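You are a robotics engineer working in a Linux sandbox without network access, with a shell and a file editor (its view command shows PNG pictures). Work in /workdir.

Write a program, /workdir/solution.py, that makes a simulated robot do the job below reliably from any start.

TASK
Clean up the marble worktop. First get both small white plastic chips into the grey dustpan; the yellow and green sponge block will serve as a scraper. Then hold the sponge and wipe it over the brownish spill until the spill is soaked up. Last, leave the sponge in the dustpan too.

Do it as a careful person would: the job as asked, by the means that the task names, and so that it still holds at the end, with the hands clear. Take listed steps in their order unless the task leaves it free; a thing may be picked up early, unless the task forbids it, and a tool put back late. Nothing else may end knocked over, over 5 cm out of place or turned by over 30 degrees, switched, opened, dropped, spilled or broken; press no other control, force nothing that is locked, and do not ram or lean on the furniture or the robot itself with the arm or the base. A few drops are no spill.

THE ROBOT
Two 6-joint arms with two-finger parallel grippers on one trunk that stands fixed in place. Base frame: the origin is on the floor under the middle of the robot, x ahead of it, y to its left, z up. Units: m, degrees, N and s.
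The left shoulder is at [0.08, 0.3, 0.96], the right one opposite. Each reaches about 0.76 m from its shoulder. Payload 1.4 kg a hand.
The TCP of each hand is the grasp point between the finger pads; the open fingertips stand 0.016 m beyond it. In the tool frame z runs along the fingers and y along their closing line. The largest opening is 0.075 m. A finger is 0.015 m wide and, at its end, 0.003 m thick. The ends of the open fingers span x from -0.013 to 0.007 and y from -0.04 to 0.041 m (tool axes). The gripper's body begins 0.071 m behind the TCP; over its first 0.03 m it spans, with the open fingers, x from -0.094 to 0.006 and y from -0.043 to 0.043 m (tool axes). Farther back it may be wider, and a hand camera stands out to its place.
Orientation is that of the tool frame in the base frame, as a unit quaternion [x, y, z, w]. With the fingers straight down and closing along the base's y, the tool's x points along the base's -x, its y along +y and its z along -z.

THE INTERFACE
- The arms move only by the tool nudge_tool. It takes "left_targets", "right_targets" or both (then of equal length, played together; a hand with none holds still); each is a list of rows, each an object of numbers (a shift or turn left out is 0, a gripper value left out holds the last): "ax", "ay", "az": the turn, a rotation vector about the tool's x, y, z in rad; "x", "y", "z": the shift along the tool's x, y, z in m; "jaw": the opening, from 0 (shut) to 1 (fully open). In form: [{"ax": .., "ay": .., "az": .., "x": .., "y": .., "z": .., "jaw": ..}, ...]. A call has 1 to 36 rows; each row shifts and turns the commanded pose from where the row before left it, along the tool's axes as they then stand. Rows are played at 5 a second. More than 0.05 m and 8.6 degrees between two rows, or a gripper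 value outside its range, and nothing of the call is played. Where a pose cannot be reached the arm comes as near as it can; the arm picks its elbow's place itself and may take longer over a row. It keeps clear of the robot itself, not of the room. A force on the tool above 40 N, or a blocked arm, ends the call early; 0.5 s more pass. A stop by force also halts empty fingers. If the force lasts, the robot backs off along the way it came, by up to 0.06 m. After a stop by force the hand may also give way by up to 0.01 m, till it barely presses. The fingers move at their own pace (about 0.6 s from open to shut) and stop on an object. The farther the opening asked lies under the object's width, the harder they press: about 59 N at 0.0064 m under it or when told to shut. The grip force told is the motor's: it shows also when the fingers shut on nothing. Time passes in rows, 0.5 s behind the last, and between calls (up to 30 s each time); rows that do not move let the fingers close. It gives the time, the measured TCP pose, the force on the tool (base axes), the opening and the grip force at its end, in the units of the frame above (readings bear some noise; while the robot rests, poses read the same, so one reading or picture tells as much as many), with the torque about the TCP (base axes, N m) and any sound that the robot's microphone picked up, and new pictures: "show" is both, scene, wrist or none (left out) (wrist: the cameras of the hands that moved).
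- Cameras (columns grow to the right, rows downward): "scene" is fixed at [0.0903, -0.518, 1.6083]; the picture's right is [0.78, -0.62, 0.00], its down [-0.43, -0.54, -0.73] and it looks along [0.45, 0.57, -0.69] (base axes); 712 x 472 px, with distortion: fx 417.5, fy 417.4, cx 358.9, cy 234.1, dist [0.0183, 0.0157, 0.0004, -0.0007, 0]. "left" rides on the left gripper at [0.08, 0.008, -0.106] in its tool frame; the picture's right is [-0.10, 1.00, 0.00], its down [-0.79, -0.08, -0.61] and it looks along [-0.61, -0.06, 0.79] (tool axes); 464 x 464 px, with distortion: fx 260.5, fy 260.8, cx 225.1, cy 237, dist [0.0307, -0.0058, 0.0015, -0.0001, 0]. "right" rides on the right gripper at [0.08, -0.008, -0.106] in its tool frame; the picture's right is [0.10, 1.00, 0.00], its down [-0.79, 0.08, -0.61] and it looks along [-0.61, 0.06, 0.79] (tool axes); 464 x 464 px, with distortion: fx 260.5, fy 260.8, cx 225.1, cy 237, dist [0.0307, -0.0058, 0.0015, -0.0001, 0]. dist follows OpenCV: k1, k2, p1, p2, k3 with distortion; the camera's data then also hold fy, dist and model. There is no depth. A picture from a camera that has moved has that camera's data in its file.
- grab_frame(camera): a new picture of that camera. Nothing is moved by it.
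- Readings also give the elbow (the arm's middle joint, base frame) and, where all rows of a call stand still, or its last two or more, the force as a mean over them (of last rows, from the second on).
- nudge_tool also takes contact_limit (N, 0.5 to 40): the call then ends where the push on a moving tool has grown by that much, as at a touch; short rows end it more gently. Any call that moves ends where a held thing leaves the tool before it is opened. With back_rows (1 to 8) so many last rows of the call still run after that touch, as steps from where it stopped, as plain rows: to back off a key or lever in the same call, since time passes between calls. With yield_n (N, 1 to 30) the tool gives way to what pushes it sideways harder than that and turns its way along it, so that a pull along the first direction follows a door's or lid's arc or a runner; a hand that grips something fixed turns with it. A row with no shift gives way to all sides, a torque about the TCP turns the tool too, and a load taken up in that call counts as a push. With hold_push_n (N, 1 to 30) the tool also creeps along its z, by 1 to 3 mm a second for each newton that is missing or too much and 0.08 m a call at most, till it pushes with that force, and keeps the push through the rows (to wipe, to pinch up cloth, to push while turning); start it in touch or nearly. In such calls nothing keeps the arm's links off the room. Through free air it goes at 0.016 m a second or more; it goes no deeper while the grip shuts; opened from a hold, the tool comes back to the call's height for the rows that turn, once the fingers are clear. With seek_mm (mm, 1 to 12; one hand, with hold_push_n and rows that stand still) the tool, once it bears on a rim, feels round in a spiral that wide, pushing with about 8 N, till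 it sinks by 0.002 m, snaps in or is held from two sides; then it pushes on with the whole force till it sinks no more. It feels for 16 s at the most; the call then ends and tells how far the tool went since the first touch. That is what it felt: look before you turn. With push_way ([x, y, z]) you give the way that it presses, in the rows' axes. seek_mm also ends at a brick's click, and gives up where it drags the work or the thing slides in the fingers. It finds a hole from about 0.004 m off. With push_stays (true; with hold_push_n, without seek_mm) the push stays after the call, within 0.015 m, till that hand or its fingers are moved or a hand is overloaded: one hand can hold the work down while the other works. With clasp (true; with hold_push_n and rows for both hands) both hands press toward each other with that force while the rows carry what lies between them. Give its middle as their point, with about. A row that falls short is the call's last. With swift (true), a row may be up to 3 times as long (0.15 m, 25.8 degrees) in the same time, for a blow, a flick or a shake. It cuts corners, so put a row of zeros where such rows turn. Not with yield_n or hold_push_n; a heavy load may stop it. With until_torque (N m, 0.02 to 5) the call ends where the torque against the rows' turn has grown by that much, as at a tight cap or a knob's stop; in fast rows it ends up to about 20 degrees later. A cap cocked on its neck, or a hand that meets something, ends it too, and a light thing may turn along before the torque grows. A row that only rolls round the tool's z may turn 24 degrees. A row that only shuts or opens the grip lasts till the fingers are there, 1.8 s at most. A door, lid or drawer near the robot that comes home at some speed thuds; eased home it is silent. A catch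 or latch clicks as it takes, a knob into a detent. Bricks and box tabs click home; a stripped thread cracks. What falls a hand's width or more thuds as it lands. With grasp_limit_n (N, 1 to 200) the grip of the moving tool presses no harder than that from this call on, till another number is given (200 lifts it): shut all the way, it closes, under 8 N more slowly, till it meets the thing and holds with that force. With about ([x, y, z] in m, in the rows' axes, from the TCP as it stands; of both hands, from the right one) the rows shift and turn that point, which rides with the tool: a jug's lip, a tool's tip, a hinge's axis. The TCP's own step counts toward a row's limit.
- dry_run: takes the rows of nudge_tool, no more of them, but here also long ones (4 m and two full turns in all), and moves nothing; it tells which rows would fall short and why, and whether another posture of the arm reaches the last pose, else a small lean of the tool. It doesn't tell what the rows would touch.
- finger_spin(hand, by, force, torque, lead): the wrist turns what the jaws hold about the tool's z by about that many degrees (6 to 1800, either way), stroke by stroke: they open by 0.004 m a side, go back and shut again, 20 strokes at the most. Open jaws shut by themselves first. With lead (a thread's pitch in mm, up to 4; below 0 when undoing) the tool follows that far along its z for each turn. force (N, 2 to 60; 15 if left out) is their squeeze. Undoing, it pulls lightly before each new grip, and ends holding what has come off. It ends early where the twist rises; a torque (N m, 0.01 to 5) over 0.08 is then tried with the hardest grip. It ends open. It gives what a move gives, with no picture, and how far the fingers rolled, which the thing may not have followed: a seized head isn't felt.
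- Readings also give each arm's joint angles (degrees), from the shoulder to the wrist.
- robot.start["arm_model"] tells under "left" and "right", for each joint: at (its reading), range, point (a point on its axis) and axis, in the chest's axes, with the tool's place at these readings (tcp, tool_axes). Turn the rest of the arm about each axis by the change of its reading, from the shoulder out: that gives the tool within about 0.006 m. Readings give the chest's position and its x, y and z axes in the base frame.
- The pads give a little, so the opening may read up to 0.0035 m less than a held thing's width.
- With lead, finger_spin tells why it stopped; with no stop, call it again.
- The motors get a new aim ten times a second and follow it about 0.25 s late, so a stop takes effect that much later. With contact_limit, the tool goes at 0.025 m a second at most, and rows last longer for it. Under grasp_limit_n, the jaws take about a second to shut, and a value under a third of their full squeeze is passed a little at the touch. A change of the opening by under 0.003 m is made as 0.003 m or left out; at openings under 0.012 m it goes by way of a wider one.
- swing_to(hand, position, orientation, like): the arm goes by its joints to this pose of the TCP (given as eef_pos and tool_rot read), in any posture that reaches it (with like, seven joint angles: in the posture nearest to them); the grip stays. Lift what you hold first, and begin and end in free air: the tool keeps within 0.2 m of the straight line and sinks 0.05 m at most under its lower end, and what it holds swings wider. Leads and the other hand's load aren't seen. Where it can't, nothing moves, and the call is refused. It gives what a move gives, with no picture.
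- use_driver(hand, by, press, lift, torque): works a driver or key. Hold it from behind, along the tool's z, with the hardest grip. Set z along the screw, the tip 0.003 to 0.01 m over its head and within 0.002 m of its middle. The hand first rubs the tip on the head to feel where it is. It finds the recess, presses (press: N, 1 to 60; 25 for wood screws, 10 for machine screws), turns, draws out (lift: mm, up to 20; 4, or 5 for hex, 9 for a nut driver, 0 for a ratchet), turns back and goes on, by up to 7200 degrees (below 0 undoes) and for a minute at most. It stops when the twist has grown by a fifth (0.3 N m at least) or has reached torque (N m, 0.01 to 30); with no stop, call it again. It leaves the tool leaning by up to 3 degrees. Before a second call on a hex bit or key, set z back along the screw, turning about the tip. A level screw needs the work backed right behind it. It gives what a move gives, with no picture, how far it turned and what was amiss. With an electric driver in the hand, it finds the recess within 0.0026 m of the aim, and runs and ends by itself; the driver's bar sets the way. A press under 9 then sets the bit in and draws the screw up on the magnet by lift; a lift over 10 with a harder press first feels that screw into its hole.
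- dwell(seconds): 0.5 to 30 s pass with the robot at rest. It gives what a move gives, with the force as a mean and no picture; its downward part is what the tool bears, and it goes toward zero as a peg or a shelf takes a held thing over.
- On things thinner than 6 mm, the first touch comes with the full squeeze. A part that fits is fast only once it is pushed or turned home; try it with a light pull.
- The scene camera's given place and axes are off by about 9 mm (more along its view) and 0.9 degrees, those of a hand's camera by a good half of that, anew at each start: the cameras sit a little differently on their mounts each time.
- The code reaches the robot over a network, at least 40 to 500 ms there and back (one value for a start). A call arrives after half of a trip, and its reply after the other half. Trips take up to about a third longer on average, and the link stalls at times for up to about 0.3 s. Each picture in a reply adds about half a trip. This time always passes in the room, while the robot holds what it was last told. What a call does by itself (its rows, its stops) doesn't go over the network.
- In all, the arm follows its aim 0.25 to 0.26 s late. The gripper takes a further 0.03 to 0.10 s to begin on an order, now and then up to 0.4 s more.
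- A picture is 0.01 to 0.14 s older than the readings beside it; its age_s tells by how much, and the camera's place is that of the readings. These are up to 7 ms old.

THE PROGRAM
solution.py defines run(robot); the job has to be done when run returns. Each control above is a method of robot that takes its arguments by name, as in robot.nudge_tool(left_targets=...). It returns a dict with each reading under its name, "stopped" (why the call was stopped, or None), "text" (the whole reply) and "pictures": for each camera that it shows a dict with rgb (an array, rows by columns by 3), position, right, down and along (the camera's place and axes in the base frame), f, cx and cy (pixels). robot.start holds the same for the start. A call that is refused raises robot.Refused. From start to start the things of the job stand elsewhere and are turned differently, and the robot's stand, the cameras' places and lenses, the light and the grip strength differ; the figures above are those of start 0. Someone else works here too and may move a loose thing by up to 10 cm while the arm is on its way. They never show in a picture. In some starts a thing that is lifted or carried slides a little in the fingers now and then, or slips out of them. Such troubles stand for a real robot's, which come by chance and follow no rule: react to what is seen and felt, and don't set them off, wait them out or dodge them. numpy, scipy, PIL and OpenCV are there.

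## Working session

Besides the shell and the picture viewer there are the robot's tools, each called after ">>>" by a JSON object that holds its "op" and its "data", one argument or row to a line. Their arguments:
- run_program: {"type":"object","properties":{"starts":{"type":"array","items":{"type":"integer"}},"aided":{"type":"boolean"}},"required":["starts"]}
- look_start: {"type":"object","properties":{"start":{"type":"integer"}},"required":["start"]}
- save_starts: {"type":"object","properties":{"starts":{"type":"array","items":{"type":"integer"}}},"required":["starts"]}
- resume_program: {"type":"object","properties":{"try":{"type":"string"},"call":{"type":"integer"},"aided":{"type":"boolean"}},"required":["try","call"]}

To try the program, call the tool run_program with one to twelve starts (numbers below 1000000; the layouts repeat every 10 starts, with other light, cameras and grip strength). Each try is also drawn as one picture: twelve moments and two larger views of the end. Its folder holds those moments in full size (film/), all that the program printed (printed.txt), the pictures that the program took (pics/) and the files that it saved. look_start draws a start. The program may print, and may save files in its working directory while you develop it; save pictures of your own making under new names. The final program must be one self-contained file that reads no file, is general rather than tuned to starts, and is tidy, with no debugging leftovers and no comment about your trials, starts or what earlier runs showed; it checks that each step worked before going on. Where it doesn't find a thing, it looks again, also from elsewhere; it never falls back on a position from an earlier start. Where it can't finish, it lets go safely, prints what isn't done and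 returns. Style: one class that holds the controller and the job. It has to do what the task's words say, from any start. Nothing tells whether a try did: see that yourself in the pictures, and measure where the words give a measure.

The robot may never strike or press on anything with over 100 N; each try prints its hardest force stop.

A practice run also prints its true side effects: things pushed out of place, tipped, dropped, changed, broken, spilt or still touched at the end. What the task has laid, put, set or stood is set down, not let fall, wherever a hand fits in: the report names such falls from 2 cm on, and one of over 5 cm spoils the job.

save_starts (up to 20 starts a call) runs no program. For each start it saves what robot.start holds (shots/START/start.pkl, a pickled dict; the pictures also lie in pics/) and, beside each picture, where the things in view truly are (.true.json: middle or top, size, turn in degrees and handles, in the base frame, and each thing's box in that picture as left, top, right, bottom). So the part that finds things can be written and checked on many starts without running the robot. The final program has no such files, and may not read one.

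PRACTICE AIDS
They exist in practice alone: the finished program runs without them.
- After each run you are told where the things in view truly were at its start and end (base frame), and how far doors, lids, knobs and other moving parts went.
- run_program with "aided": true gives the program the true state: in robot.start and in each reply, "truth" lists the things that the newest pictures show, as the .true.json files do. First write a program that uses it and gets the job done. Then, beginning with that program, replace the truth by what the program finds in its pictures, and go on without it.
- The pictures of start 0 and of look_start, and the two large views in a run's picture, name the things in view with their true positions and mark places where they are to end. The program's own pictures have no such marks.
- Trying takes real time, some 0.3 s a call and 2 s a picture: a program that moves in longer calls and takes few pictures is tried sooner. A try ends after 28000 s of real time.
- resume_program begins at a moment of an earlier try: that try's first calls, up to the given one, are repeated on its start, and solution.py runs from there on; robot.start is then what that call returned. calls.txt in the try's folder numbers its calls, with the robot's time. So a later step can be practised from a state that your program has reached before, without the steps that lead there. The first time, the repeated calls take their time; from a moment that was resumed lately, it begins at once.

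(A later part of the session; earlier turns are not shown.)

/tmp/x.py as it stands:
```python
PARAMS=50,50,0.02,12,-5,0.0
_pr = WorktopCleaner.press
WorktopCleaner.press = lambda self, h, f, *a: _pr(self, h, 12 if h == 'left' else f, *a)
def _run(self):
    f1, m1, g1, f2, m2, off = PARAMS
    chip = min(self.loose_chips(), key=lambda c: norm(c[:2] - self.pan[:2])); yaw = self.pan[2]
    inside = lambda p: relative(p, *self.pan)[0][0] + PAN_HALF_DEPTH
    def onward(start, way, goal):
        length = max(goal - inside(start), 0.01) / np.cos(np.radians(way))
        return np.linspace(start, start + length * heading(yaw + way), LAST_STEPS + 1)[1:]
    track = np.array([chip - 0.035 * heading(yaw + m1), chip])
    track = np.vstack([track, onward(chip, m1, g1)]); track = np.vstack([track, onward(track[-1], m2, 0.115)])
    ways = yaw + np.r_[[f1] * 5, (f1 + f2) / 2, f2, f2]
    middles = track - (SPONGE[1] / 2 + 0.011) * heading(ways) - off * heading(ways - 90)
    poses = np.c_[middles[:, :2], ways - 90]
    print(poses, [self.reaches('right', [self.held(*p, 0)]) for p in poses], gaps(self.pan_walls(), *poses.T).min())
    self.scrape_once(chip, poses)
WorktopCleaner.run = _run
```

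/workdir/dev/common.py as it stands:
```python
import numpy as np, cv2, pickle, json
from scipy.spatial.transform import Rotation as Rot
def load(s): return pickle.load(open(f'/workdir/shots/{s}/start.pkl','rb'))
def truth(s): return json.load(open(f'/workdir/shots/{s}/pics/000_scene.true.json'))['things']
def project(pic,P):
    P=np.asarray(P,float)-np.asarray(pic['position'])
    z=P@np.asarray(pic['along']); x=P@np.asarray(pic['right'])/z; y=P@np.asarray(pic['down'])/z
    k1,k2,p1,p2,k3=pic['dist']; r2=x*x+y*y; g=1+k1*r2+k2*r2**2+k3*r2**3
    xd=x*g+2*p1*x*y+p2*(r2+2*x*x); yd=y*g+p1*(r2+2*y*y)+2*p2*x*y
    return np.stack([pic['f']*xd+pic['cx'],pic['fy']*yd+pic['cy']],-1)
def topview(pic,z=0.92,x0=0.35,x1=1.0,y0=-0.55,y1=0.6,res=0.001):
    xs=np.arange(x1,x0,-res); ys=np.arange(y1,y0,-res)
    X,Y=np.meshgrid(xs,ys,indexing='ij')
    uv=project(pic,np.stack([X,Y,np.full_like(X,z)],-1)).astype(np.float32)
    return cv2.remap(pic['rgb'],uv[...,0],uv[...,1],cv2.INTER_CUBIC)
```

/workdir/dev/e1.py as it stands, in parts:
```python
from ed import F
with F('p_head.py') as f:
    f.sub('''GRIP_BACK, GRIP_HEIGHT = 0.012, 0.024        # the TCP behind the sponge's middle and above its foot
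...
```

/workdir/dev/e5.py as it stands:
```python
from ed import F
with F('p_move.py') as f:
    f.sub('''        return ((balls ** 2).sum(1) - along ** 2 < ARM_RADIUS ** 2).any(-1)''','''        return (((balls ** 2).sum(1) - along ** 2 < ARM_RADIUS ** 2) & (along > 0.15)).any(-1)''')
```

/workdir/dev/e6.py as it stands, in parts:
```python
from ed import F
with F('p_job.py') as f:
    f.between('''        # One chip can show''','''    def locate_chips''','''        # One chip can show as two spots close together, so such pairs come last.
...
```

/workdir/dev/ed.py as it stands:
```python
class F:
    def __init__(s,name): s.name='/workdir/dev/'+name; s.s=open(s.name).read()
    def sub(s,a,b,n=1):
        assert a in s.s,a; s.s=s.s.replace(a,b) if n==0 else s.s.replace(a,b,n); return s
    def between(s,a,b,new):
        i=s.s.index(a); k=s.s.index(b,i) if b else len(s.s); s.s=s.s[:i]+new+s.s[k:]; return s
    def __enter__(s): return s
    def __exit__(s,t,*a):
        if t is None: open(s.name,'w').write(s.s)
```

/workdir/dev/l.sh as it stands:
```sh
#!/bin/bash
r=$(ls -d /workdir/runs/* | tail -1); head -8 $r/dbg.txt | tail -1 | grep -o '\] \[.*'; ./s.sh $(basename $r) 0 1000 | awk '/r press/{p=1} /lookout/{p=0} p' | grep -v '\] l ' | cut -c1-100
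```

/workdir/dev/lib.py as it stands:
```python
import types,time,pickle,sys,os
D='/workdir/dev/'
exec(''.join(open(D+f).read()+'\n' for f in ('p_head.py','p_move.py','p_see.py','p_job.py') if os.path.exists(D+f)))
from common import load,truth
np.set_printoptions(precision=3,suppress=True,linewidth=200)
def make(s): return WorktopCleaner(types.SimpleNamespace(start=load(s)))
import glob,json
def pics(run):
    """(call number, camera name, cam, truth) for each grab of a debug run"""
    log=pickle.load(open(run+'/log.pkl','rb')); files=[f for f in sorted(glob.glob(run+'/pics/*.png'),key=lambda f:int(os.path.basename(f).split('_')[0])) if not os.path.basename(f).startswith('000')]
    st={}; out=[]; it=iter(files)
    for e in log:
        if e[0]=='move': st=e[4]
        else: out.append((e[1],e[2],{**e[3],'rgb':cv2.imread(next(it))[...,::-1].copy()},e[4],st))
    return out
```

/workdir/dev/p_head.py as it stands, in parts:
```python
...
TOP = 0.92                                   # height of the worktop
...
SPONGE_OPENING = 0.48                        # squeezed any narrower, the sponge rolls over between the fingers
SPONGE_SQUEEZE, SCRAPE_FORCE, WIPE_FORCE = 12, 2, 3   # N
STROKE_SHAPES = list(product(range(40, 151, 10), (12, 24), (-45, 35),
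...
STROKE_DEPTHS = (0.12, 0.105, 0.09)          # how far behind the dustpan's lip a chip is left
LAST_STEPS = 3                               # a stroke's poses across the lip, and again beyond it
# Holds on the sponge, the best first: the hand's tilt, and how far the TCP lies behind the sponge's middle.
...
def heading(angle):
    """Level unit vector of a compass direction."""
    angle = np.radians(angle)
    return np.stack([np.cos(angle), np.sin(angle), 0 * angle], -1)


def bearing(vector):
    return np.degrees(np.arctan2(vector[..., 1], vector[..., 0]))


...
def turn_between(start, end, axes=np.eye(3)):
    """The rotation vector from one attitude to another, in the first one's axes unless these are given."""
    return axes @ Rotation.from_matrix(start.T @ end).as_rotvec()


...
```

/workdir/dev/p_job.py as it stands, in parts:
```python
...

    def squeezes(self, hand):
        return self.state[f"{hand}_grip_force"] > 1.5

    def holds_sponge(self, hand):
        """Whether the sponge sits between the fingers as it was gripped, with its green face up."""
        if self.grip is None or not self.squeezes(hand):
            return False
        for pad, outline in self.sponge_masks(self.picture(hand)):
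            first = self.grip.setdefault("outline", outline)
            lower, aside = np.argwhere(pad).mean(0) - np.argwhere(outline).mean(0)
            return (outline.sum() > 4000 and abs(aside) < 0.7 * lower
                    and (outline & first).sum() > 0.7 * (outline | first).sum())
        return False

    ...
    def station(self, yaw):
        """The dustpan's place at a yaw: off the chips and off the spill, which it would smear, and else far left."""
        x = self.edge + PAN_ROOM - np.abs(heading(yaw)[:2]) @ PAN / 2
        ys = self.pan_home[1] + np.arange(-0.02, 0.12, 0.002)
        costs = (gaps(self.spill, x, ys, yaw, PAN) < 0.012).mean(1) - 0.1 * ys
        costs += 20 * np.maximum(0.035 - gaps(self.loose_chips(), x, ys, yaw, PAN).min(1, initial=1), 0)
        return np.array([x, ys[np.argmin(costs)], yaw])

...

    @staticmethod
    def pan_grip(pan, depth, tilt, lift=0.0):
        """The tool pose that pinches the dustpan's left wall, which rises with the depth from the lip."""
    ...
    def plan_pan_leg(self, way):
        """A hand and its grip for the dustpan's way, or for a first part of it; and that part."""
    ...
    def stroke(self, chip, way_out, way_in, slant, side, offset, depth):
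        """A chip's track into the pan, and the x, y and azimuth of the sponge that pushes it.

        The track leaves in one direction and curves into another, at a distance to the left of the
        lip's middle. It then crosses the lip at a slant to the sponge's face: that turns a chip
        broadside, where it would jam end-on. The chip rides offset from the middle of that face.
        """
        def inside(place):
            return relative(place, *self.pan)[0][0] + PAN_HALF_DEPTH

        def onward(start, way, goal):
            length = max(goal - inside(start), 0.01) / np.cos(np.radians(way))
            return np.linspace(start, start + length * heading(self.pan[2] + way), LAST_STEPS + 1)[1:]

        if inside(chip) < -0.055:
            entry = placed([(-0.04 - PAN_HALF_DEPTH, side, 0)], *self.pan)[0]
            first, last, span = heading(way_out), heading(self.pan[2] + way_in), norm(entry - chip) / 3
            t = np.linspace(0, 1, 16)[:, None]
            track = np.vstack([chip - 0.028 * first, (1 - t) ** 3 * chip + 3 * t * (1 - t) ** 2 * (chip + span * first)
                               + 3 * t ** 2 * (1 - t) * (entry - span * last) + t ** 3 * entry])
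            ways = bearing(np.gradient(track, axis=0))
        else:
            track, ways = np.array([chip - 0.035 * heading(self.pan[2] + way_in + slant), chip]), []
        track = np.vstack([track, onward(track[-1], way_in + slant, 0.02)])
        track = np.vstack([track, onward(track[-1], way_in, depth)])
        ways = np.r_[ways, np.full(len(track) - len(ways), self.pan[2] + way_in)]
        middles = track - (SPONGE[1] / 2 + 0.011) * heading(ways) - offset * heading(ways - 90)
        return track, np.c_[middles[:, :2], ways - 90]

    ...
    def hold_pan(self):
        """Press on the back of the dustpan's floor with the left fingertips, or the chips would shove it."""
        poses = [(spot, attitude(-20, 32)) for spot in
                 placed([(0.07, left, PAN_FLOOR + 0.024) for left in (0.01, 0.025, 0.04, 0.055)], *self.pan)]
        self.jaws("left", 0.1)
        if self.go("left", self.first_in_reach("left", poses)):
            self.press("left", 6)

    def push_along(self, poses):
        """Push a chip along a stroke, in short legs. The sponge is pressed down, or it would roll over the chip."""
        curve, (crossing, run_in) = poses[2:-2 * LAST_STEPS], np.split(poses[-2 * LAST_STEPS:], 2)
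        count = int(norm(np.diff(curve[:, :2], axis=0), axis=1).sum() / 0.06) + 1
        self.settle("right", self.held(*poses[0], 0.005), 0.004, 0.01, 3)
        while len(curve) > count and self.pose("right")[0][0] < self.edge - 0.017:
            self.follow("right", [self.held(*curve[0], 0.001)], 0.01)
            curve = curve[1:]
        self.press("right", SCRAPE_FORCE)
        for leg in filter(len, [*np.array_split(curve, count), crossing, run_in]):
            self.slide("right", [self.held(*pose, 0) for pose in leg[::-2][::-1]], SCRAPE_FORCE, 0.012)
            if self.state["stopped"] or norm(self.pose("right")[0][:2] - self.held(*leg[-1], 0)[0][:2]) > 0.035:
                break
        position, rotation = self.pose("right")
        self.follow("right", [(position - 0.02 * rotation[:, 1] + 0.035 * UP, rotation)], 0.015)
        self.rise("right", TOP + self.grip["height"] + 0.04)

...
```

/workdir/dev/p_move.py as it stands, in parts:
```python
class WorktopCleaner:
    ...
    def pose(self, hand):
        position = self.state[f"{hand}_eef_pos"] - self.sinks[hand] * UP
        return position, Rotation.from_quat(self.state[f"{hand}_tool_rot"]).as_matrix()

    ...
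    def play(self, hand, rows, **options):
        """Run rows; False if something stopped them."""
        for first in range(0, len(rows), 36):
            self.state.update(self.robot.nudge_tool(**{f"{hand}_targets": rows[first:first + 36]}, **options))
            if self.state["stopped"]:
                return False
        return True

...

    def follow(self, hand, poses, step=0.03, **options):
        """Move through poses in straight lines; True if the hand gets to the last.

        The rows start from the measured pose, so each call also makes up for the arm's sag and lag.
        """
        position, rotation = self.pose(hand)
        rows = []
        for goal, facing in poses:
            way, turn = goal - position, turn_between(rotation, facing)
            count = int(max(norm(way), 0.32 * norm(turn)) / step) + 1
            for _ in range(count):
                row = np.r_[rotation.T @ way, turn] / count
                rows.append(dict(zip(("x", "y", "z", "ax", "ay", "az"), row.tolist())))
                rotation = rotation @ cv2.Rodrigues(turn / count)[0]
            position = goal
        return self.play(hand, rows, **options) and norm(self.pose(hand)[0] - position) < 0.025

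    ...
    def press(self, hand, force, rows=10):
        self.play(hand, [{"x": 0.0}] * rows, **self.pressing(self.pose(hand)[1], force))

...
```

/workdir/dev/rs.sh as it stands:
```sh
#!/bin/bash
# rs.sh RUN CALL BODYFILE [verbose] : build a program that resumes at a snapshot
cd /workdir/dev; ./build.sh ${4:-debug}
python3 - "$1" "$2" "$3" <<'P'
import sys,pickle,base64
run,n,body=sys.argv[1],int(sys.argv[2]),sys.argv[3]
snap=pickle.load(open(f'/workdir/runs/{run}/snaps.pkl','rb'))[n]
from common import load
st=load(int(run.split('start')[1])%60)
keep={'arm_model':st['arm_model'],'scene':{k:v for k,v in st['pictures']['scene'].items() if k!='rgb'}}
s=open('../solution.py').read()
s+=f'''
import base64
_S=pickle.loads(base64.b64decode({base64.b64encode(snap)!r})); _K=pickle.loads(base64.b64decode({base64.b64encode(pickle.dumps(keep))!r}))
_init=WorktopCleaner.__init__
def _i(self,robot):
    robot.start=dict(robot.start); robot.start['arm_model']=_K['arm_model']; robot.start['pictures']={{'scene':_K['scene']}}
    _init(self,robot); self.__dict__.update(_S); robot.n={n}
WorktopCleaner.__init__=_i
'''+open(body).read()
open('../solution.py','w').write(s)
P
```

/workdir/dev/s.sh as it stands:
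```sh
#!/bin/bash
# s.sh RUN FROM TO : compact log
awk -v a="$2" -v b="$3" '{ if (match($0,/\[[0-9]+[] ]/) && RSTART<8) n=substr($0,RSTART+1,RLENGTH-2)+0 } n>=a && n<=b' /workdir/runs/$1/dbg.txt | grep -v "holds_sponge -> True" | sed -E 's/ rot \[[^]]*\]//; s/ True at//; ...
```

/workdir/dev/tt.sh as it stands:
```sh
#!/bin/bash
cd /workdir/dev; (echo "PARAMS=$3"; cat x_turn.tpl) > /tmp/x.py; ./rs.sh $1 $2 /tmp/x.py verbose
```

```bash
cd /workdir/dev; ./l.sh; ./tt.sh 020_start37 174 "50,50,0.02,12,-5,0.0"
```

```text
] [True, True, True, True, True, True, True, True] 0.04164892179650208
 [199] r press [0.469 -0.177 0.943] F [0.6, 1.4, 3.9] w 0.0366
 T corner [0.559, -0.112, 0.929] -89.0 4 [0.92, 0.939]
 T dustpa [0.544, 0.065, 0.952] -91.0 0 [0.92, 0.984] C=[0.543 0.004 0.952]
 T sponge [0.531, -0.142, 0.936] 0.954
 [201] r [0.527 -0.134 0.938] err [-3. -22. -5.] F [-7.4, -7.8, 4.4] w 0.0367
 T corner [0.568, 0.022, 0.932] -60.0 1 [0.924, 0.94]
 T dustpa [0.544, 0.066, 0.952] -91.0 0 [0.92, 0.984] C=[0.543 0.005 0.952]
 T sponge [0.578, -0.02, 0.941] 0.957
 [203] r [0.57 -0.02 0.943] err [14. 16. 5.] F [-5.2, -5.4, 3.3] w 0.0367
 T corner [0.566, 0.023, 0.932] -61.0 1 [0.924, 0.94]
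 T sponge [0.57, -0.026, 0.942] 0.961
 [205] r False at [0.564 -0.032 0.949] err [-10. 8. -27.] F [-4.9, -2.0, -1.4] w 0.0365
 T sponge [0.567, -0.028, 0.979] 0.998
 [207] r [0.562 -0.034 0.987] err [-2. -2. -1.] F [-1.1, 0.0, 0.2] w 0.0365
 [212] jaws -> 0.075 
```

>>> {"op": "resume_program", "data": {
  "try": "020_start37",
  "call": 174,
  "aided": true
}}

```text
start 37: the program ran to its end; ended at 327 s after 23 calls; force stops 0; side effects: dustpan was pushed out of place; grout sponge is still touched; picture: runs/024_start37/film.png
truly, at the start (base frame, m): corner block middle [0.47, -0.252, 0.928], turned -84.0 degrees; dustpan middle [0.628, -0.01, 0.952], turned -180.0 degrees; corner block middle [0.532, -0.324, 0.928], turned -94.0 degrees; sponge middle [0.561, 0.324, 0.936]; work glove middle [0.746, 0.373, 0.929]
truly, at the end (base frame, m): corner block middle [0.47, -0.252, 0.928], turned -84.0 degrees; dustpan middle [0.553, 0.096, 0.952], turned -95.0 degrees; corner block middle [0.503, -0.076, 0.929], turned 2.0 degrees; sponge middle [0.52, -0.448, 0.964]; work glove middle [0.78, -0.18, 0.929]
truly, parts that move: worktop drill direction switch slides from -4 (shut) to 4 (open) mm: 4 at the start, 4 to 4 on the way, 4 at the end; worktop drill trigger slides from 0 (shut) to 7 (open) mm: -0 at the start, -0 to -0 on the way, -0 at the end; middle near drawer runner slides from 0 (shut) to 400 (open) mm: 0 at the start, 0 to 0 on the way, 0 at the end
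undone 3 {'take_sponge': 0, 'lay_sponge': 0, 'scrape_once': 1, 'lift_pan_along': 0, 'wipe ': 0, 'holds_sponge -> False': 0, 'locate_sponge': 0, 'topple': 0} !! 1 []
```

```bash
cd /workdir/dev; ./l.sh; ./s.sh 020_start37 149 200 | grep -E 'T (cor|dus)|\] r '
```

```text
] [True, True, True, True, True, True, True, True] 0.03739271051439719
 [184] r press [0.573 -0.145 0.943] F [3.7, -0.5, 4.2] w 0.0363
 !! 185 stopped in row 8 (right hand): the held thing left the tool; the commanded pose is now the m
 T corner [0.503, -0.076, 0.929] 2.0 7 [0.92, 0.938]
 T sponge [0.547, -0.1, 0.94] 0.959
 [186] r False at [0.537 -0.105 0.95] err [25. -15. 6.] F [-4.0, -0.9, 0.0] w 0.0363
 T sponge [0.556, -0.109, 0.973] 0.993
 [188] r [0.548 -0.117 0.983] err [-3. 2. -3.] F [-10.2, -2.2, -3.8] w 0.0363
 [194] jaws -> 0.0749 
 [154] r [0.474 -0.365 0.979] err [3. 0. -2.] F [8.0, -0.1, 1.8] w 0.0363
 [155] r [0.468 -0.365 0.976] err [-3. 0. -3.] F [7.6, -1.1, 1.1] w 0.0363
 [157] r [0.472 -0.365 0.962] err [0. -0. 8.] F [-2.2, -0.3, 1.0] w 0.0363
 [158] r [0.47 -0.366 0.955] err [-1. -0. 1.] F [1.0, -0.6, 0.8] w 0.0363
 [159] r press [0.473 -0.367 0.944] F [-0.4, -0.3, 3.6] w 0.0363
 [160] r [0.531 -0.328 0.939] err [4. -14. -5.] F [-5.3, -0.9, 5.1] w 0.0363
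 [161] r [0.545 -0.263 0.94] err [9. -1. 1.] F [-3.8, -2.5, 4.2] w 0.0363
 [162] r [0.532 -0.201 0.939] err [5. 2. -0.] F [2.9, -2.8, 5.2] w 0.0363
 [163] r [0.515 -0.158 0.939] err [-0. 2. 0.] F [2.0, -2.9, 5.2] w 0.0363
 [164] r False at [0.54 -0.125 0.944] err [-18. -23. 4.] F [4.9, 3.1, 1.6] w 0.0363
 [165] r False at [0.535 -0.143 0.962] err [-7. 2. -17.] F [-0.2, 0.6, 0.4] w 0.0363
 [166] r [0.534 -0.144 0.985] err [-1. -1. -3.] F [-8.4, -2.7, -3.8] w 0.0363
 [172] r [0.503 -0.448 0.979] err [2. -1. -2.] F [8.7, -2.9, 2.7] w 0.0363
 T dustpa [0.55, 0.097, 0.952] -95.0 0 [0.92, 0.984] C=[0.545 0.036 0.952]
 T corner [0.524, -0.084, 0.928] -14.0 0 [0.92, 0.936]
 [179] r [0.487 -0.155 0.98] err [-3. 2. -1.] F [-3.9, -2.3, -3.8] w 0.0363
 [180] r [0.488 -0.156 0.98] err [-1. 0. 1.] F [0.2, -0.2, -0.3] w 0.0363
 [182] r [0.491 -0.155 0.963] err [2. 1. 9.] F [0.1, 0.2, 1.6] w 0.0363
 [183] r [0.491 -0.156 0.953] err [1. 0. -0.] F [-0.3, 0.7, 2.3] w 0.0363
 [184] r press [0.493 -0.155 0.944] F [-0.8, -0.4, 3.2] w 0.0363
 [185] r [0.538 -0.11 0.94] err [6. -10. -4.] F [-7.3, -6.0, 3.4] w 0.0363
 [186] r False at [0.543 -0.103 0.945] err [23. -104. 4.] F [2.3, 2.0, 1.1] w 0.0363
 [187] r False at [0.54 -0.12 0.962] err [-5. 3. -18.] F [0.2, 1.2, 0.2] w 0.0363
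 [188] r [0.539 -0.121 0.984] err [-1. -1. -4.] F [-3.4, -1.9, -2.8] w 0.0363
 [194] r [0.503 -0.448 0.979] err [1. -1. -2.] F [8.1, -2.0, 2.1] w 0.0363
 T corner [0.528, -0.059, 0.931] -13.0 10 [0.922, 0.941]
```

```bash
cd /workdir/dev; python3 - <<'E'
import pickle,glob
for run in sorted(glob.glob('/workdir/runs/019_*')+glob.glob('/workdir/runs/020_*')):
    log=[e for e in pickle.load(open(run+'/log.pkl','rb')) if e[0]=='move']
    for a,e in zip(log,log[1:]):
        o=e[4];h=e[2]
        if o['stopped']: print(run[-7:],e[1],h[0],o['stopped'][11:18],len(e[3][h+'_targets']),'jaw' if 'jaw' in e[3][h+'_targets'][0] else 'push' if 'hold_push_n' in e[3] else 'move','w',a[4][h+'_width'],o[h+'_width'],'F',a[4][h+'_grip_force'],o[h+'_grip_force'], 'z',o[h+'_eef_pos'][2])
E
```

```text
start11 238 l row 2 ( 2 jaw w 0.0745 0.0359 F 0.1 4.8 z 0.9755
start11 261 r row 12  12 move w 0.0028 0.0 F 52.2 39.6 z 0.9935
start19 275 l row 3 ( 3 move w 0.0373 0.0345 F 7.3 7.2 z 0.9664
start20 41 l row 3 ( 3 move w 0.0376 0.0367 F 7.7 7.1 z 0.9763
start20 105 l row 3 ( 3 move w 0.0361 0.0361 F 6.7 6.6 z 0.9705
start20 142 r row 3 ( 3 move w 0.0378 0.0372 F 7.6 6.1 z 0.9636
start22 107 l row 1 ( 4 move w 0.0361 0.0361 F 6.9 6.4 z 0.9691
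start23 105 l row 3 ( 3 move w 0.0377 0.0347 F 6.9 7.3 z 0.9653
start23 140 r row 3 ( 3 move w 0.0382 0.0357 F 7.3 7.1 z 0.973
start23 285 l row 2 ( 2 jaw w 0.075 0.0361 F 0.0 7.8 z 0.9474
start24 69 l row 5 ( 8 move w 0.0036 0.0 F 51.9 40.4 z 0.949
start26 44 l row 3 ( 3 move w 0.0375 0.0347 F 7.6 7.9 z 0.9995
start26 137 r row 3 ( 3 move w 0.0375 0.0344 F 7.9 7.5 z 0.973
start27 111 l row 1 ( 4 move w 0.038 0.0363 F 7.2 7.7 z 0.9631
start27 151 r row 3 ( 3 move w 0.0383 0.0356 F 7.1 7.2 z 0.9742
start27 299 l row 3 ( 3 move w 0.038 0.0353 F 7.8 7.0 z 0.9627
start39 48 l row 3 ( 3 move w 0.0374 0.0346 F 7.2 8.0 z 0.976
start39 278 l row 3 ( 3 move w 0.0398 0.0352 F 7.3 7.8 z 0.9693
start32 233 l row 2 ( 2 jaw w 0.0751 0.036 F 0.1 6.2 z 0.957
start33 41 l row 2 ( 2 jaw w 0.075 0.0357 F 0.0 7.4 z 0.9515
start33 137 r row 3 ( 3 move w 0.0379 0.0355 F 6.9 7.5 z 0.9731
start33 281 l row 2 ( 2 jaw w 0.0746 0.0348 F 0.0 8.0 z 0.9463
start34 160 r row 7 ( 7 push w 0.0364 0.0371 F 8.5 8.0 z 0.9565
start35 48 l row 9 ( 9 move w 0.0362 0.0362 F 6.4 6.4 z 0.9756
start35 282 l row 1 ( 2 move w 0.0378 0.0358 F 7.1 7.5 z 0.9605
start35 294 l row 4 ( 4 move w 0.0362 0.0362 F 8.5 7.6 z 0.9435
start35 309 l row 4 ( 4 move w 0.0362 0.0362 F 9.0 8.2 z 0.9438
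start37 144 r row 3 ( 3 move w 0.0386 0.0363 F 7.2 7.4 z 0.9734
start37 164 r row 6 ( 6 push w 0.0363 0.0363 F 9.1 8.7 z 0.9509
start37 165 r row 3 ( 3 move w 0.0363 0.0363 F 8.7 7.5 z 0.9692
start37 186 r row 4 ( 10 push w 0.0363 0.0363 F 9.0 8.6 z 0.9519
start37 187 r row 3 ( 3 move w 0.0363 0.0363 F 8.6 7.9 z 0.9697
start37 211 r row 9 ( 9 push w 0.0363 0.0371 F 9.0 7.9 z 0.9585
start41 61 l row 3 ( 3 move w 0.0376 0.0343 F 7.6 8.0 z 0.985
start41 86 l row 6 ( 12 move w 0.0027 0.0 F 52.2 35.4 z 0.9966
start41 281 l row 2 ( 2 jaw w 0.075 0.0362 F 0.0 5.9 z 0.9743
start41 345 l row 1 ( 4 move w 0.0362 0.0362 F 8.2 7.4 z 0.9939
start41 356 l row 2 ( 3 move w 0.0362 0.0362 F 7.5 7.6 z 0.9712
start41 372 l row 2 ( 3 move w 0.0362 0.0362 F 7.3 7.3 z 0.9723
start41 384 l row 1 ( 1 move w 0.0362 0.0362 F 8.0 7.5 z 0.9728
start49 80 r row 5 ( 12 move w 0.0028 0.0 F 60.0 45.6 z 0.9939
start49 114 l row 3 ( 3 move w 0.0398 0.0354 F 7.4 8.0 z 0.9702
start51 142 r row 3 ( 3 move w 0.0378 0.0349 F 6.5 6.1 z 0.9902
start51 224 l row 2 ( 2 jaw w 0.0749 0.0355 F 0.1 5.2 z 0.9758
start59 41 l row 3 ( 3 move w 0.0374 0.0346 F 7.5 7.2 z 0.9778
start59 99 l row 3 ( 3 move w 0.0397 0.0352 F 7.5 8.2 z 0.971
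start59 186 l row 2 ( 2 jaw w 0.0749 0.0362 F 0.0 6.1 z 0.9627
```

```bash
cd /workdir/dev; cat > /tmp/e4.py <<'E'
import sys; sys.path.insert(0,'/workdir/dev')
from ed import F
with F('p_move.py') as f:
    f.between('    def follow(','    @staticmethod\n    def pressing','''    def squeezes_sponge(self, hand):
        return self.state[f"{hand}_grip_force"] > 1.5 and self.state[f"{hand}_width"] > 0.015

    def follow(self, hand, poses, step=0.03, **options):
        """Move through poses in straight lines; True if the hand gets to the last.

        The rows start from the measured pose, so each call also makes up for the arm's sag and lag.
        If the soft sponge is reported lost while the fingers still squeeze it, the move goes on.
        """
        for _ in range(4):
            position, rotation = self.pose(hand)
            rows, places, goals = [], [], []
            for i, (goal, facing) in enumerate(poses):
                way, turn = goal - position, turn_between(rotation, facing)
                count = int(max(norm(way), 0.32 * norm(turn)) / step) + 1
                for _ in range(count):
                    row = np.r_[rotation.T @ way, turn] / count
                    rows.append(dict(zip(("x", "y", "z", "ax", "ay", "az"), row.tolist())))
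                    position, rotation = position + way / count, rotation @ cv2.Rodrigues(turn / count)[0]
                    places.append(position)
                    goals.append(i)
            if self.play(hand, rows, **options):
                return norm(self.pose(hand)[0] - position) < 0.025
            if not ("left the tool" in self.state["stopped"] and self.squeezes_sponge(hand)):
                break
            poses = poses[goals[np.argmin(norm(places - self.pose(hand)[0], axis=1))]:]
        return False

''')
with F('p_job.py') as f:
    f.sub('''    def squeezes(self, hand):
        return self.state[f"{hand}_grip_force"] > 1.5

''','')
    f.sub('self.squeezes(hand)','self.squeezes_sponge(hand)',0)
    f.sub('self.press("left", 6)','self.press("left", HOLD_FORCE)')
with F('p_head.py') as f:
    f.sub('SPONGE_SQUEEZE, SCRAPE_FORCE, WIPE_FORCE = 12, 2, 3   # N','SPONGE_SQUEEZE, SCRAPE_FORCE, WIPE_FORCE, HOLD_FORCE = 12, 2, 3, 12   # N')
E
python3 /tmp/e4.py; ./tt.sh 020_start37 174 "50,50,0.02,12,-5,0.0"
```

```text
(no output)
```

>>> {"op": "resume_program", "data": {
  "try": "020_start37",
  "call": 174,
  "aided": true
}}

```text
start 37: the program ran to its end; ended at 339 s after 29 calls; force stops 0; side effects: dustpan was pushed out of place; grout sponge is still touched; picture: runs/025_start37/film.png
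truly, at the start (base frame, m): corner block middle [0.47, -0.252, 0.928], turned -84.0 degrees; dustpan middle [0.628, -0.01, 0.952], turned -180.0 degrees; corner block middle [0.532, -0.324, 0.928], turned -94.0 degrees; sponge middle [0.561, 0.324, 0.936]; work glove middle [0.746, 0.373, 0.929]
truly, at the end (base frame, m): corner block middle [0.47, -0.252, 0.928], turned -84.0 degrees; dustpan middle [0.553, 0.096, 0.952], turned -95.0 degrees; corner block middle [0.484, 0.028, 0.932], turned -10.0 degrees; sponge middle [0.514, -0.447, 0.966]; work glove middle [0.78, -0.18, 0.929]
truly, parts that move: worktop drill trigger slides from 0 (shut) to 7 (open) mm: -0 at the start, -0 to -0 on the way, -0 at the end; worktop drill direction switch slides from -4 (shut) to 4 (open) mm: 4 at the start, 4 to 4 on the way, 4 at the end
undone 3 {'take_sponge': 0, 'lay_sponge': 0, 'scrape_once': 1, 'lift_pan_along': 0, 'wipe ': 0, 'holds_sponge -> False': 0, 'locate_sponge': 0, 'topple': 0} !! 2 []
```

```bash
cd /workdir/dev; ./l.sh; ./tt.sh 020_start37 174 "-40,-45,0.02,12,5,0.0"
```

```text
] [True, True, True, True, True, True, True, True] 0.03739271051439719
 [184] r press [0.573 -0.146 0.944] F [4.0, 0.3, 3.5] w 0.0363
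 !! 185 stopped in row 8 (right hand): the held thing left the tool; the commanded pose is now the m
 T dustpa [0.554, 0.096, 0.952] -95.0 0 [0.92, 0.984] C=[0.549 0.035 0.952]
 T corner [0.503, -0.074, 0.929] 20.0 9 [0.92, 0.939]
 T sponge [0.54, -0.091, 0.938] 0.957
 [187] r [0.53 -0.093 0.943] err [18. -4. -1.] F [3.9, -0.2, 3.6] w 0.0363
 T corner [0.486, 0.025, 0.932] -9.0 0 [0.924, 0.94]
 T sponge [0.512, -0.008, 0.941] 0.959
 [189] r [0.498 -0.005 0.945] err [-1. -5. 2.] F [-5.7, -7.7, 4.9] w 0.0363
 T corner [0.484, 0.028, 0.932] -9.0 1 [0.924, 0.94]
 T sponge [0.505, -0.007, 0.942] 0.96
 [191] r False at [0.492 -0.007 0.95] err [-8. 18. -30.] F [0.9, 2.0, -0.9] w 0.0363
 !! 192 stopped in row 3 (right hand): the held thing left the tool; the commanded pose is now the m
 T corner [0.484, 0.028, 0.932] -10.0 1 [0.924, 0.94]
 T sponge [0.504, -0.008, 0.977] 0.997
 [194] r [0.492 -0.007 0.988] err [-0. 0. -1.] F [-4.3, -2.8, -2.1] w 0.0363
 [200] jaws -> 0.0749 
```

>>> {"op": "resume_program", "data": {
  "try": "020_start37",
  "call": 174,
  "aided": true
}}

```text
start 37: the program ran to its end; ended at 342 s after 30 calls; force stops 0; side effects: dustpan was pushed out of place; grout sponge is still touched; picture: runs/026_start37/film.png
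truly, at the start (base frame, m): corner block middle [0.47, -0.252, 0.928], turned -84.0 degrees; dustpan middle [0.628, -0.01, 0.952], turned -180.0 degrees; corner block middle [0.532, -0.324, 0.928], turned -94.0 degrees; sponge middle [0.561, 0.324, 0.936]; work glove middle [0.746, 0.373, 0.929]
truly, at the end (base frame, m): corner block middle [0.47, -0.252, 0.928], turned -84.0 degrees; dustpan middle [0.554, 0.097, 0.952], turned -95.0 degrees; corner block middle [0.57, 0.026, 0.932], turned 18.0 degrees; sponge middle [0.515, -0.449, 0.969]; work glove middle [0.78, -0.18, 0.929]
truly, parts that move: worktop drill trigger slides from 0 (shut) to 7 (open) mm: -0 at the start, -0 to -0 on the way, -0 at the end; worktop drill direction switch slides from -4 (shut) to 4 (open) mm: 4 at the start, 4 to 4 on the way, 4 at the end
undone 3 {'take_sponge': 0, 'lay_sponge': 0, 'scrape_once': 1, 'lift_pan_along': 0, 'wipe ': 0, 'holds_sponge -> False': 0, 'locate_sponge': 0, 'topple': 0} !! 4 []
```

```bash
cd /workdir/dev; ./l.sh; ./tt.sh 020_start34 170 "-40,-45,0.02,12,5,0.0"
```

```text
] [True, True, True, True, True, True, True, True] 0.04027357202296754
 [184] r press [0.461 -0.13 0.942] F [2.5, 2.5, 3.8] w 0.0363
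 !! 185 stopped in row 8 (right hand): the held thing left the tool; the commanded pose is now the m
 !! 186 stopped in row 6 (right hand): the held thing left the tool; the commanded pose is now the m
 !! 187 stopped in row 2 (right hand): the held thing left the tool; the commanded pose is now the m
 T dustpa [0.554, 0.096, 0.952] -95.0 0 [0.92, 0.984] C=[0.549 0.035 0.952]
 T corner [0.56, -0.074, 0.93] -35.0 7 [0.92, 0.94]
 T sponge [0.529, -0.095, 0.94] 0.959
 [189] r [0.517 -0.081 0.948] err [0. -3. 6.] F [-5.9, -5.7, -1.2] w 0.0363
 T corner [0.573, 0.022, 0.932] 17.0 1 [0.924, 0.94]
 T sponge [0.571, -0.013, 0.942] 0.959
 [191] r [0.556 -0.008 0.948] err [8. -3. -1.] F [-8.2, -7.8, 2.4] w 0.0363
 !! 192 stopped in row 3 (right hand): the held thing left the tool; the commanded pose is now the m
 T dustpa [0.555, 0.096, 0.952] -95.0 0 [0.92, 0.984] C=[0.55 0.035 0.952]
 T corner [0.571, 0.026, 0.932] 18.0 1 [0.924, 0.94]
 T sponge [0.568, -0.026, 0.958] 0.977
 [194] r [0.555 -0.026 0.969] err [-3. 2. -14.] F [-7.9, -4.0, -4.4] w 0.0363
 T sponge [0.569, -0.026, 0.986] 1.006
 [196] r [0.556 -0.026 0.998] err [1. -1. 9.] F [-4.3, -1.8, -3.1] w 0.0363
 [201] jaws -> 0.0749 
```

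>>> {"op": "resume_program", "data": {
  "try": "020_start34",
  "call": 170,
  "aided": true
}}

```text
start 34: the program ran to its end; ended at 305 s after 27 calls; force stops 0; side effects: dustpan was pushed out of place; grout sponge is still touched; picture: runs/027_start34/film.png
truly, at the start (base frame, m): corner block middle [0.48, -0.227, 0.928], turned -73.0 degrees; dustpan middle [0.628, -0.01, 0.952], turned -180.0 degrees; corner block middle [0.595, -0.157, 0.928], turned 168.0 degrees; sponge middle [0.565, 0.408, 0.936]; work glove middle [0.746, 0.373, 0.929]
truly, at the end (base frame, m): corner block middle [0.48, -0.227, 0.928], turned -73.0 degrees; dustpan middle [0.547, 0.103, 0.952], turned -89.0 degrees; corner block middle [0.573, 0.05, 0.932], turned -153.0 degrees; sponge middle [0.512, -0.447, 0.964]; work glove middle [0.78, -0.18, 0.929]
truly, parts that move: worktop drill trigger slides from 0 (shut) to 7 (open) mm: -0 at the start, -0 to -0 on the way, -0 at the end
undone 3 {'take_sponge': 0, 'lay_sponge': 0, 'scrape_once': 1, 'lift_pan_along': 0, 'wipe ': 0, 'holds_sponge -> False': 0, 'locate_sponge': 0, 'topple': 0} !! 0 []
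```

```bash
cd /workdir/dev; ./l.sh; ./s.sh 020_start34 146 245 | grep -E 'T (cor|dus)|\] r |scrape_once|!!'
```

```text
] [True, True, True, True, True, True, True, True] 0.03739952361379091
 [180] r press [0.466 -0.122 0.941] F [2.8, 3.5, 6.0] w 0.0371
 T corner [0.554, -0.076, 0.928] -179.0 1 [0.92, 0.936]
 T sponge [0.526, -0.106, 0.937] 0.956
 [182] r [0.514 -0.083 0.937] err [-5. -18. -4.] F [-10.3, -10.3, 1.6] w 0.0371
 T dustpa [0.547, 0.103, 0.952] -89.0 0 [0.92, 0.984] C=[0.548 0.042 0.952]
 T corner [0.579, 0.046, 0.932] -153.0 1 [0.924, 0.94]
 T sponge [0.582, 0.01, 0.941] 0.957
 [184] r [0.561 0.021 0.946] err [16. 11. 9.] F [-8.0, -6.9, 1.4] w 0.0371
 T corner [0.573, 0.05, 0.932] -153.0 1 [0.924, 0.94]
 T sponge [0.572, 0.006, 0.943] 0.962
 [186] r False at [0.555 0.01 0.954] err [-10. 9. -25.] F [-9.5, -4.9, -3.3] w 0.0367
 T sponge [0.572, 0.006, 0.973] 0.992
 [188] r [0.554 0.01 0.984] err [-0. 0. -5.] F [-12.1, -8.4, -5.3] w 0.0367
 [194] jaws -> 0.0749 
[146 213s] scrape_once [0.59 -0.148 0.92] <(23, 3)>
 [151] r [0.62 -0.214 0.987] err [-2. -0. 7.] F [-16.0, -0.9, -5.4] w 0.036
 [152] r [0.621 -0.212 0.98] err [-1. 2. 1.] F [-8.0, 0.6, -2.6] w 0.036
 [154] r [0.62 -0.212 0.947] err [-2. 1. -7.] F [6.7, 1.5, 2.9] w 0.036
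 [155] r [0.621 -0.213 0.949] err [-1. 0. -5.] F [7.2, 0.7, 1.0] w 0.036
 [156] r [0.622 -0.213 0.953] err [1. 0. -1.] F [13.1, 0.2, 1.7] w 0.036
 [157] r press [0.625 -0.213 0.943] F [6.9, 0.0, 3.5] w 0.0364
 [158] r False at [0.607 -0.175 0.937] err [23. -13. -6.] F [6.6, -2.4, 5.7] w 0.0364
 [159] r [0.53 -0.139 0.942] err [-2. 9. 5.] F [6.8, 0.0, 4.7] w 0.0364
 !! 160 stopped in row 7 (right hand): the held thing left the tool; the commanded pose is now the measured one ["right joints allow a turn about the 
 [160] r False at [0.559 -0.103 0.943] err [-7. -16. 2.] F [1.9, 0.0, 2.2] w 0.0371
 [161] r [0.558 -0.119 0.963] err [-4. 4. -16.] F [3.7, 2.1, 0.0] w 0.0367
 [162] r [0.558 -0.119 0.993] err [-1. -1. 5.] F [-3.3, -1.2, -2.8] w 0.0367
 [168] r [0.497 -0.446 0.978] err [1. 1. -2.] F [7.0, -1.1, 2.6] w 0.0367
 T dustpa [0.546, 0.103, 0.952] -89.0 0 [0.92, 0.984] C=[0.547 0.042 0.952]
 T corner [0.528, -0.08, 0.928] -172.0 0 [0.92, 0.936]
[170 260s] scrape_once [0.524 -0.073 0.92] <(8, 3)>
 [175] r [0.497 -0.149 0.982] err [1. -2. 1.] F [-0.5, -1.5, -2.7] w 0.0367
 [176] r [0.496 -0.147 0.98] err [0. -0. 2.] F [4.0, 1.0, 1.3] w 0.0367
 [178] r [0.495 -0.146 0.961] err [-1. 1. 7.] F [-2.1, -1.3, 1.6] w 0.0367
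 [179] r [0.494 -0.146 0.952] err [-1. 1. -1.] F [-5.0, -2.9, -0.3] w 0.0367
 [180] r press [0.498 -0.146 0.944] F [0.1, 0.5, 3.6] w 0.0371
 [181] r [0.542 -0.097 0.94] err [6. -10. -4.] F [-7.6, -5.3, 4.1] w 0.0371
 [182] r [0.528 0.017 0.943] err [12. 3. 3.] F [-4.0, -5.3, 4.6] w 0.0371
 [183] r False at [0.517 0.011 0.95] err [-15. 13. -28.] F [-4.9, -1.9, 1.0] w 0.0371
 [184] r [0.513 0.006 0.978] err [-4. -5. -11.] F [-7.4, -5.2, -4.5] w 0.0367
 [190] r [0.5 -0.446 0.975] err [4. 1. -6.] F [7.9, -3.4, 3.0] w 0.0367
 T corner [0.516, 0.041, 0.932] -170.0 1 [0.924, 0.94]
[192 302s] scrape_once [0.477 -0.216 0.92] <(23, 3)>
 [197] r [0.43 -0.267 0.982] err [3. 1. 2.] F [2.7, 0.0, 1.4] w 0.0367
 [198] r [0.426 -0.269 0.979] err [-1. -1. 0.] F [3.4, 0.3, 1.7] w 0.0367
 [200] r [0.423 -0.27 0.958] err [-4. -2. 5.] F [1.2, 0.5, 3.0] w 0.0367
 [201] r [0.426 -0.268 0.952] err [-1. -0. -1.] F [-0.2, -0.5, 0.7] w 0.0367
 [202] r press [0.428 -0.268 0.941] F [0.0, 0.2, 4.2] w 0.0371
 [203] r False at [0.441 -0.241 0.932] err [-22. -39. -9.] F [-9.2, -8.3, 7.3] w 0.0367
 [204] r False at [0.444 -0.226 0.945] err [16. 30. -25.] F [4.5, 3.3, 2.4] w 0.0371
 [205] r [0.446 -0.224 0.985] err [2. 1. -3.] F [0.6, 1.2, -0.5] w 0.0367
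 [211] r [0.494 -0.445 0.988] err [-1. 2. 7.] F [-1.8, 1.8, -0.8] w 0.0367
 T corner [0.486, -0.202, 0.928] -73.0 0 [0.92, 0.936]
 T dustpa [0.545, 0.104, 0.952] -89.0 0 [0.92, 0.984] C=[0.546 0.043 0.952]
 T corner [0.516, 0.042, 0.932] -170.0 1 [0.924, 0.94]
[213 337s] scrape_once [0.482 -0.192 0.92] <(23, 3)>
 [218] r [0.436 -0.244 0.977] err [5. 0. -3.] F [4.5, 1.2, 2.5] w 0.0367
 [219] r [0.431 -0.244 0.979] err [-0. -0. 0.] F [4.7, 0.5, 1.3] w 0.0367
 [221] r [0.428 -0.245 0.956] err [-4. -1. 2.] F [4.0, 2.0, 1.7] w 0.0367
 [222] r press [0.43 -0.245 0.942] F [-0.4, -0.2, 1.9] w 0.0371
 [223] r False at [0.473 -0.193 0.931] err [-7. -26. -11.] F [-4.3, -3.0, 6.8] w 0.0371
 [224] r [0.532 -0.126 0.941] err [9. 18. 9.] F [-6.9, -2.1, 2.6] w 0.0371
 [225] r [0.572 -0.092 0.936] err [6. -6. -5.] F [-9.3, -6.5, 6.3] w 0.0371
 [226] r [0.556 0.019 0.942] err [10. 4. 6.] F [-7.7, -9.1, 4.3] w 0.0371
 [227] r False at [0.544 0.014 0.947] err [-17. 15. -30.] F [-7.8, -5.1, -1.1] w 0.0371
 [228] r [0.541 0.009 0.969] err [-3. -5. -20.] F [-11.5, -7.4, -5.2] w 0.0367
 [229] r [0.544 0.013 0.985] err [1. -1. -4.] F [-8.4, -6.9, -4.7] w 0.0367
 [235] r [0.497 -0.444 0.977] err [2. 2. -3.] F [-2.3, 0.5, -2.3] w 0.0367
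 T corner [0.495, -0.003, 0.933] 83.0 1 [0.924, 0.941]
 T dustpa [0.546, 0.105, 0.952] -89.0 0 [0.92, 0.984] C=[0.547 0.044 0.952]
 T corner [0.516, 0.043, 0.932] -170.0 1 [0.924, 0.94]
 [238] r [0.471 -0.108 0.983] err [-4. -1. 2.] F [-3.7, -4.2, -1.8] w 0.0367
 [239] r [0.474 -0.106 0.974] err [-1. 1. 1.] F [-4.9, -2.1, -2.0] w 0.0367
 [241] r [0.477 -0.105 0.962] err [2. 2. 5.] F [4.1, 2.9, 3.0] w 0.0367
 [242] r [0.476 -0.108 0.956] err [0. -1. -0.] F [-0.5, 0.3, 0.8] w 0.0367
 [243] r [0.476 -0.108 0.946] err [1. -1. 2.] F [0.0, -0.8, 1.7] w 0.0371
 [245] r [0.475 -0.109 0.988] err [0. 0. -7.] F [-6.3, -4.6, -4.1] w 0.0749
```

```bash
cd /workdir/dev; cat > /tmp/e5.py <<'E'
import sys; sys.path.insert(0,'/workdir/dev')
from ed import F
with F('p_job.py') as f:
    f.sub('''        broadside, where it would jam end-on. The chip rides offset from the middle of that face.
''','''        broadside, where it would jam end-on. A chip that lies at the lip already has no room to
        turn, and is pushed across obliquely. The chip rides offset from the middle of the face.
''')
    f.between('            ways = bearing(np.gradient(track, axis=0))','        middles = track -','''            ways, across = bearing(np.gradient(track, axis=0)), way_in + slant
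        else:
            across = OBLIQUE[slant > 0]
            track = np.array([chip - 0.035 * heading(self.pan[2] + across), chip])
            ways = self.pan[2] + np.r_[np.full(2 + LAST_STEPS, across), (across + way_in) / 2]
        track = np.vstack([track, onward(track[-1], across, 0.02)])
        track = np.vstack([track, onward(track[-1], way_in, depth)])
        ways = np.r_[ways, np.full(len(track) - len(ways), self.pan[2] + way_in)]
''')
    f.sub('self.pose("right")[0][0] < self.edge - 0.017','self.pose("right")[0][0] < self.edge - 0.006')
with F('p_head.py') as f:
    f.sub('''LAST_STEPS = 3 ''','''OBLIQUE = (-42, 50)                          # ways across the lip, from the dustpan's axis
LAST_STEPS = 3 ''')
E
python3 /tmp/e5.py; cat > t25.py <<'E'
# pan coverage: does the planner bring a displaced pan to its goal?
from lib import *
import lib
from multiprocessing import Pool
def trial(a):
    s,pan,goal=a
    j=make(s); j.edge=0.442+(0.05 if s==1 else 0); y0={0:0.04,1:-0.06,2:-0.01,9:-0.06}[s]
    j.pan_home=np.array([j.edge+0.125,y0,0]); j.spill=np.array([[j.edge+0.11,y0+0.2,TOP]]); j.chips=[]
    j.pan=np.array(pan,float)+[j.edge,y0,0]; end=j.pan_home-[0.008,0.005,0] if goal=='home' else j.station(88)
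    for n in range(7):
        if norm((j.pan-end)[:2])<0.02 and abs((j.pan-end)[2])<8: return str(n)
        yaws=np.linspace(j.pan[2],end[2],int(abs(end[2]-j.pan[2])/10)+2)[1:-1]
        try: hand,grip,way=j.plan_pan_leg([j.pan,*map(j.station,yaws),end])
        except RuntimeError: return 'X' if n==0 else 'x'
        j.pan=way[-1]
    return '?'
if __name__=='__main__':
  with Pool(8) as P:
    for s in (9,2,1):
        for goal,yaws,xs,ys in (('home',(60,80,100),(0.07,0.11,0.15),(0,0.06,0.12,0.18,0.24)),('station',(-20,0,20),(0.1,0.16,0.22),(-0.1,-0.05,0,0.05,0.1))):
            jobs=[(s,(x,y,yaw),goal) for yaw in yaws for x in xs for y in ys]; r=P.map(trial,jobs)
            print(s,goal,' | '.join(' '.join(''.join(r[i+k:i+k+5]) for k in (0,5,10)) for i in (0,15,30)),flush=True)
E
nproc; time OMP_NUM_THREADS=1 python3 t25.py
```

```text
2
9 home 22222 2222X 2222X | 22222 22222 2222X | 22222 2222X X2XXX
9 station 22222 XX222 XXXXX | 22222 X2222 XXX22 | 22222 22222 22X22
2 home 22111 22211 22211 | 2222X 2222X 222XX | 2222X 222XX XXXXX
2 station 22222 X2222 XXXXX | 22222 22222 XX222 | 22222 22222 2X222
1 home 2222X 222XX 222XX | 2222X 2222X 222XX | 2222X XXXXX XXXXX
1 station X2222 XXXXX XXXXX | X2222 XXX22 XXXXX | 22222 22X22 XXXXX
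real	2m46.174s
user	5m22.227s
sys	0m0.320s
```

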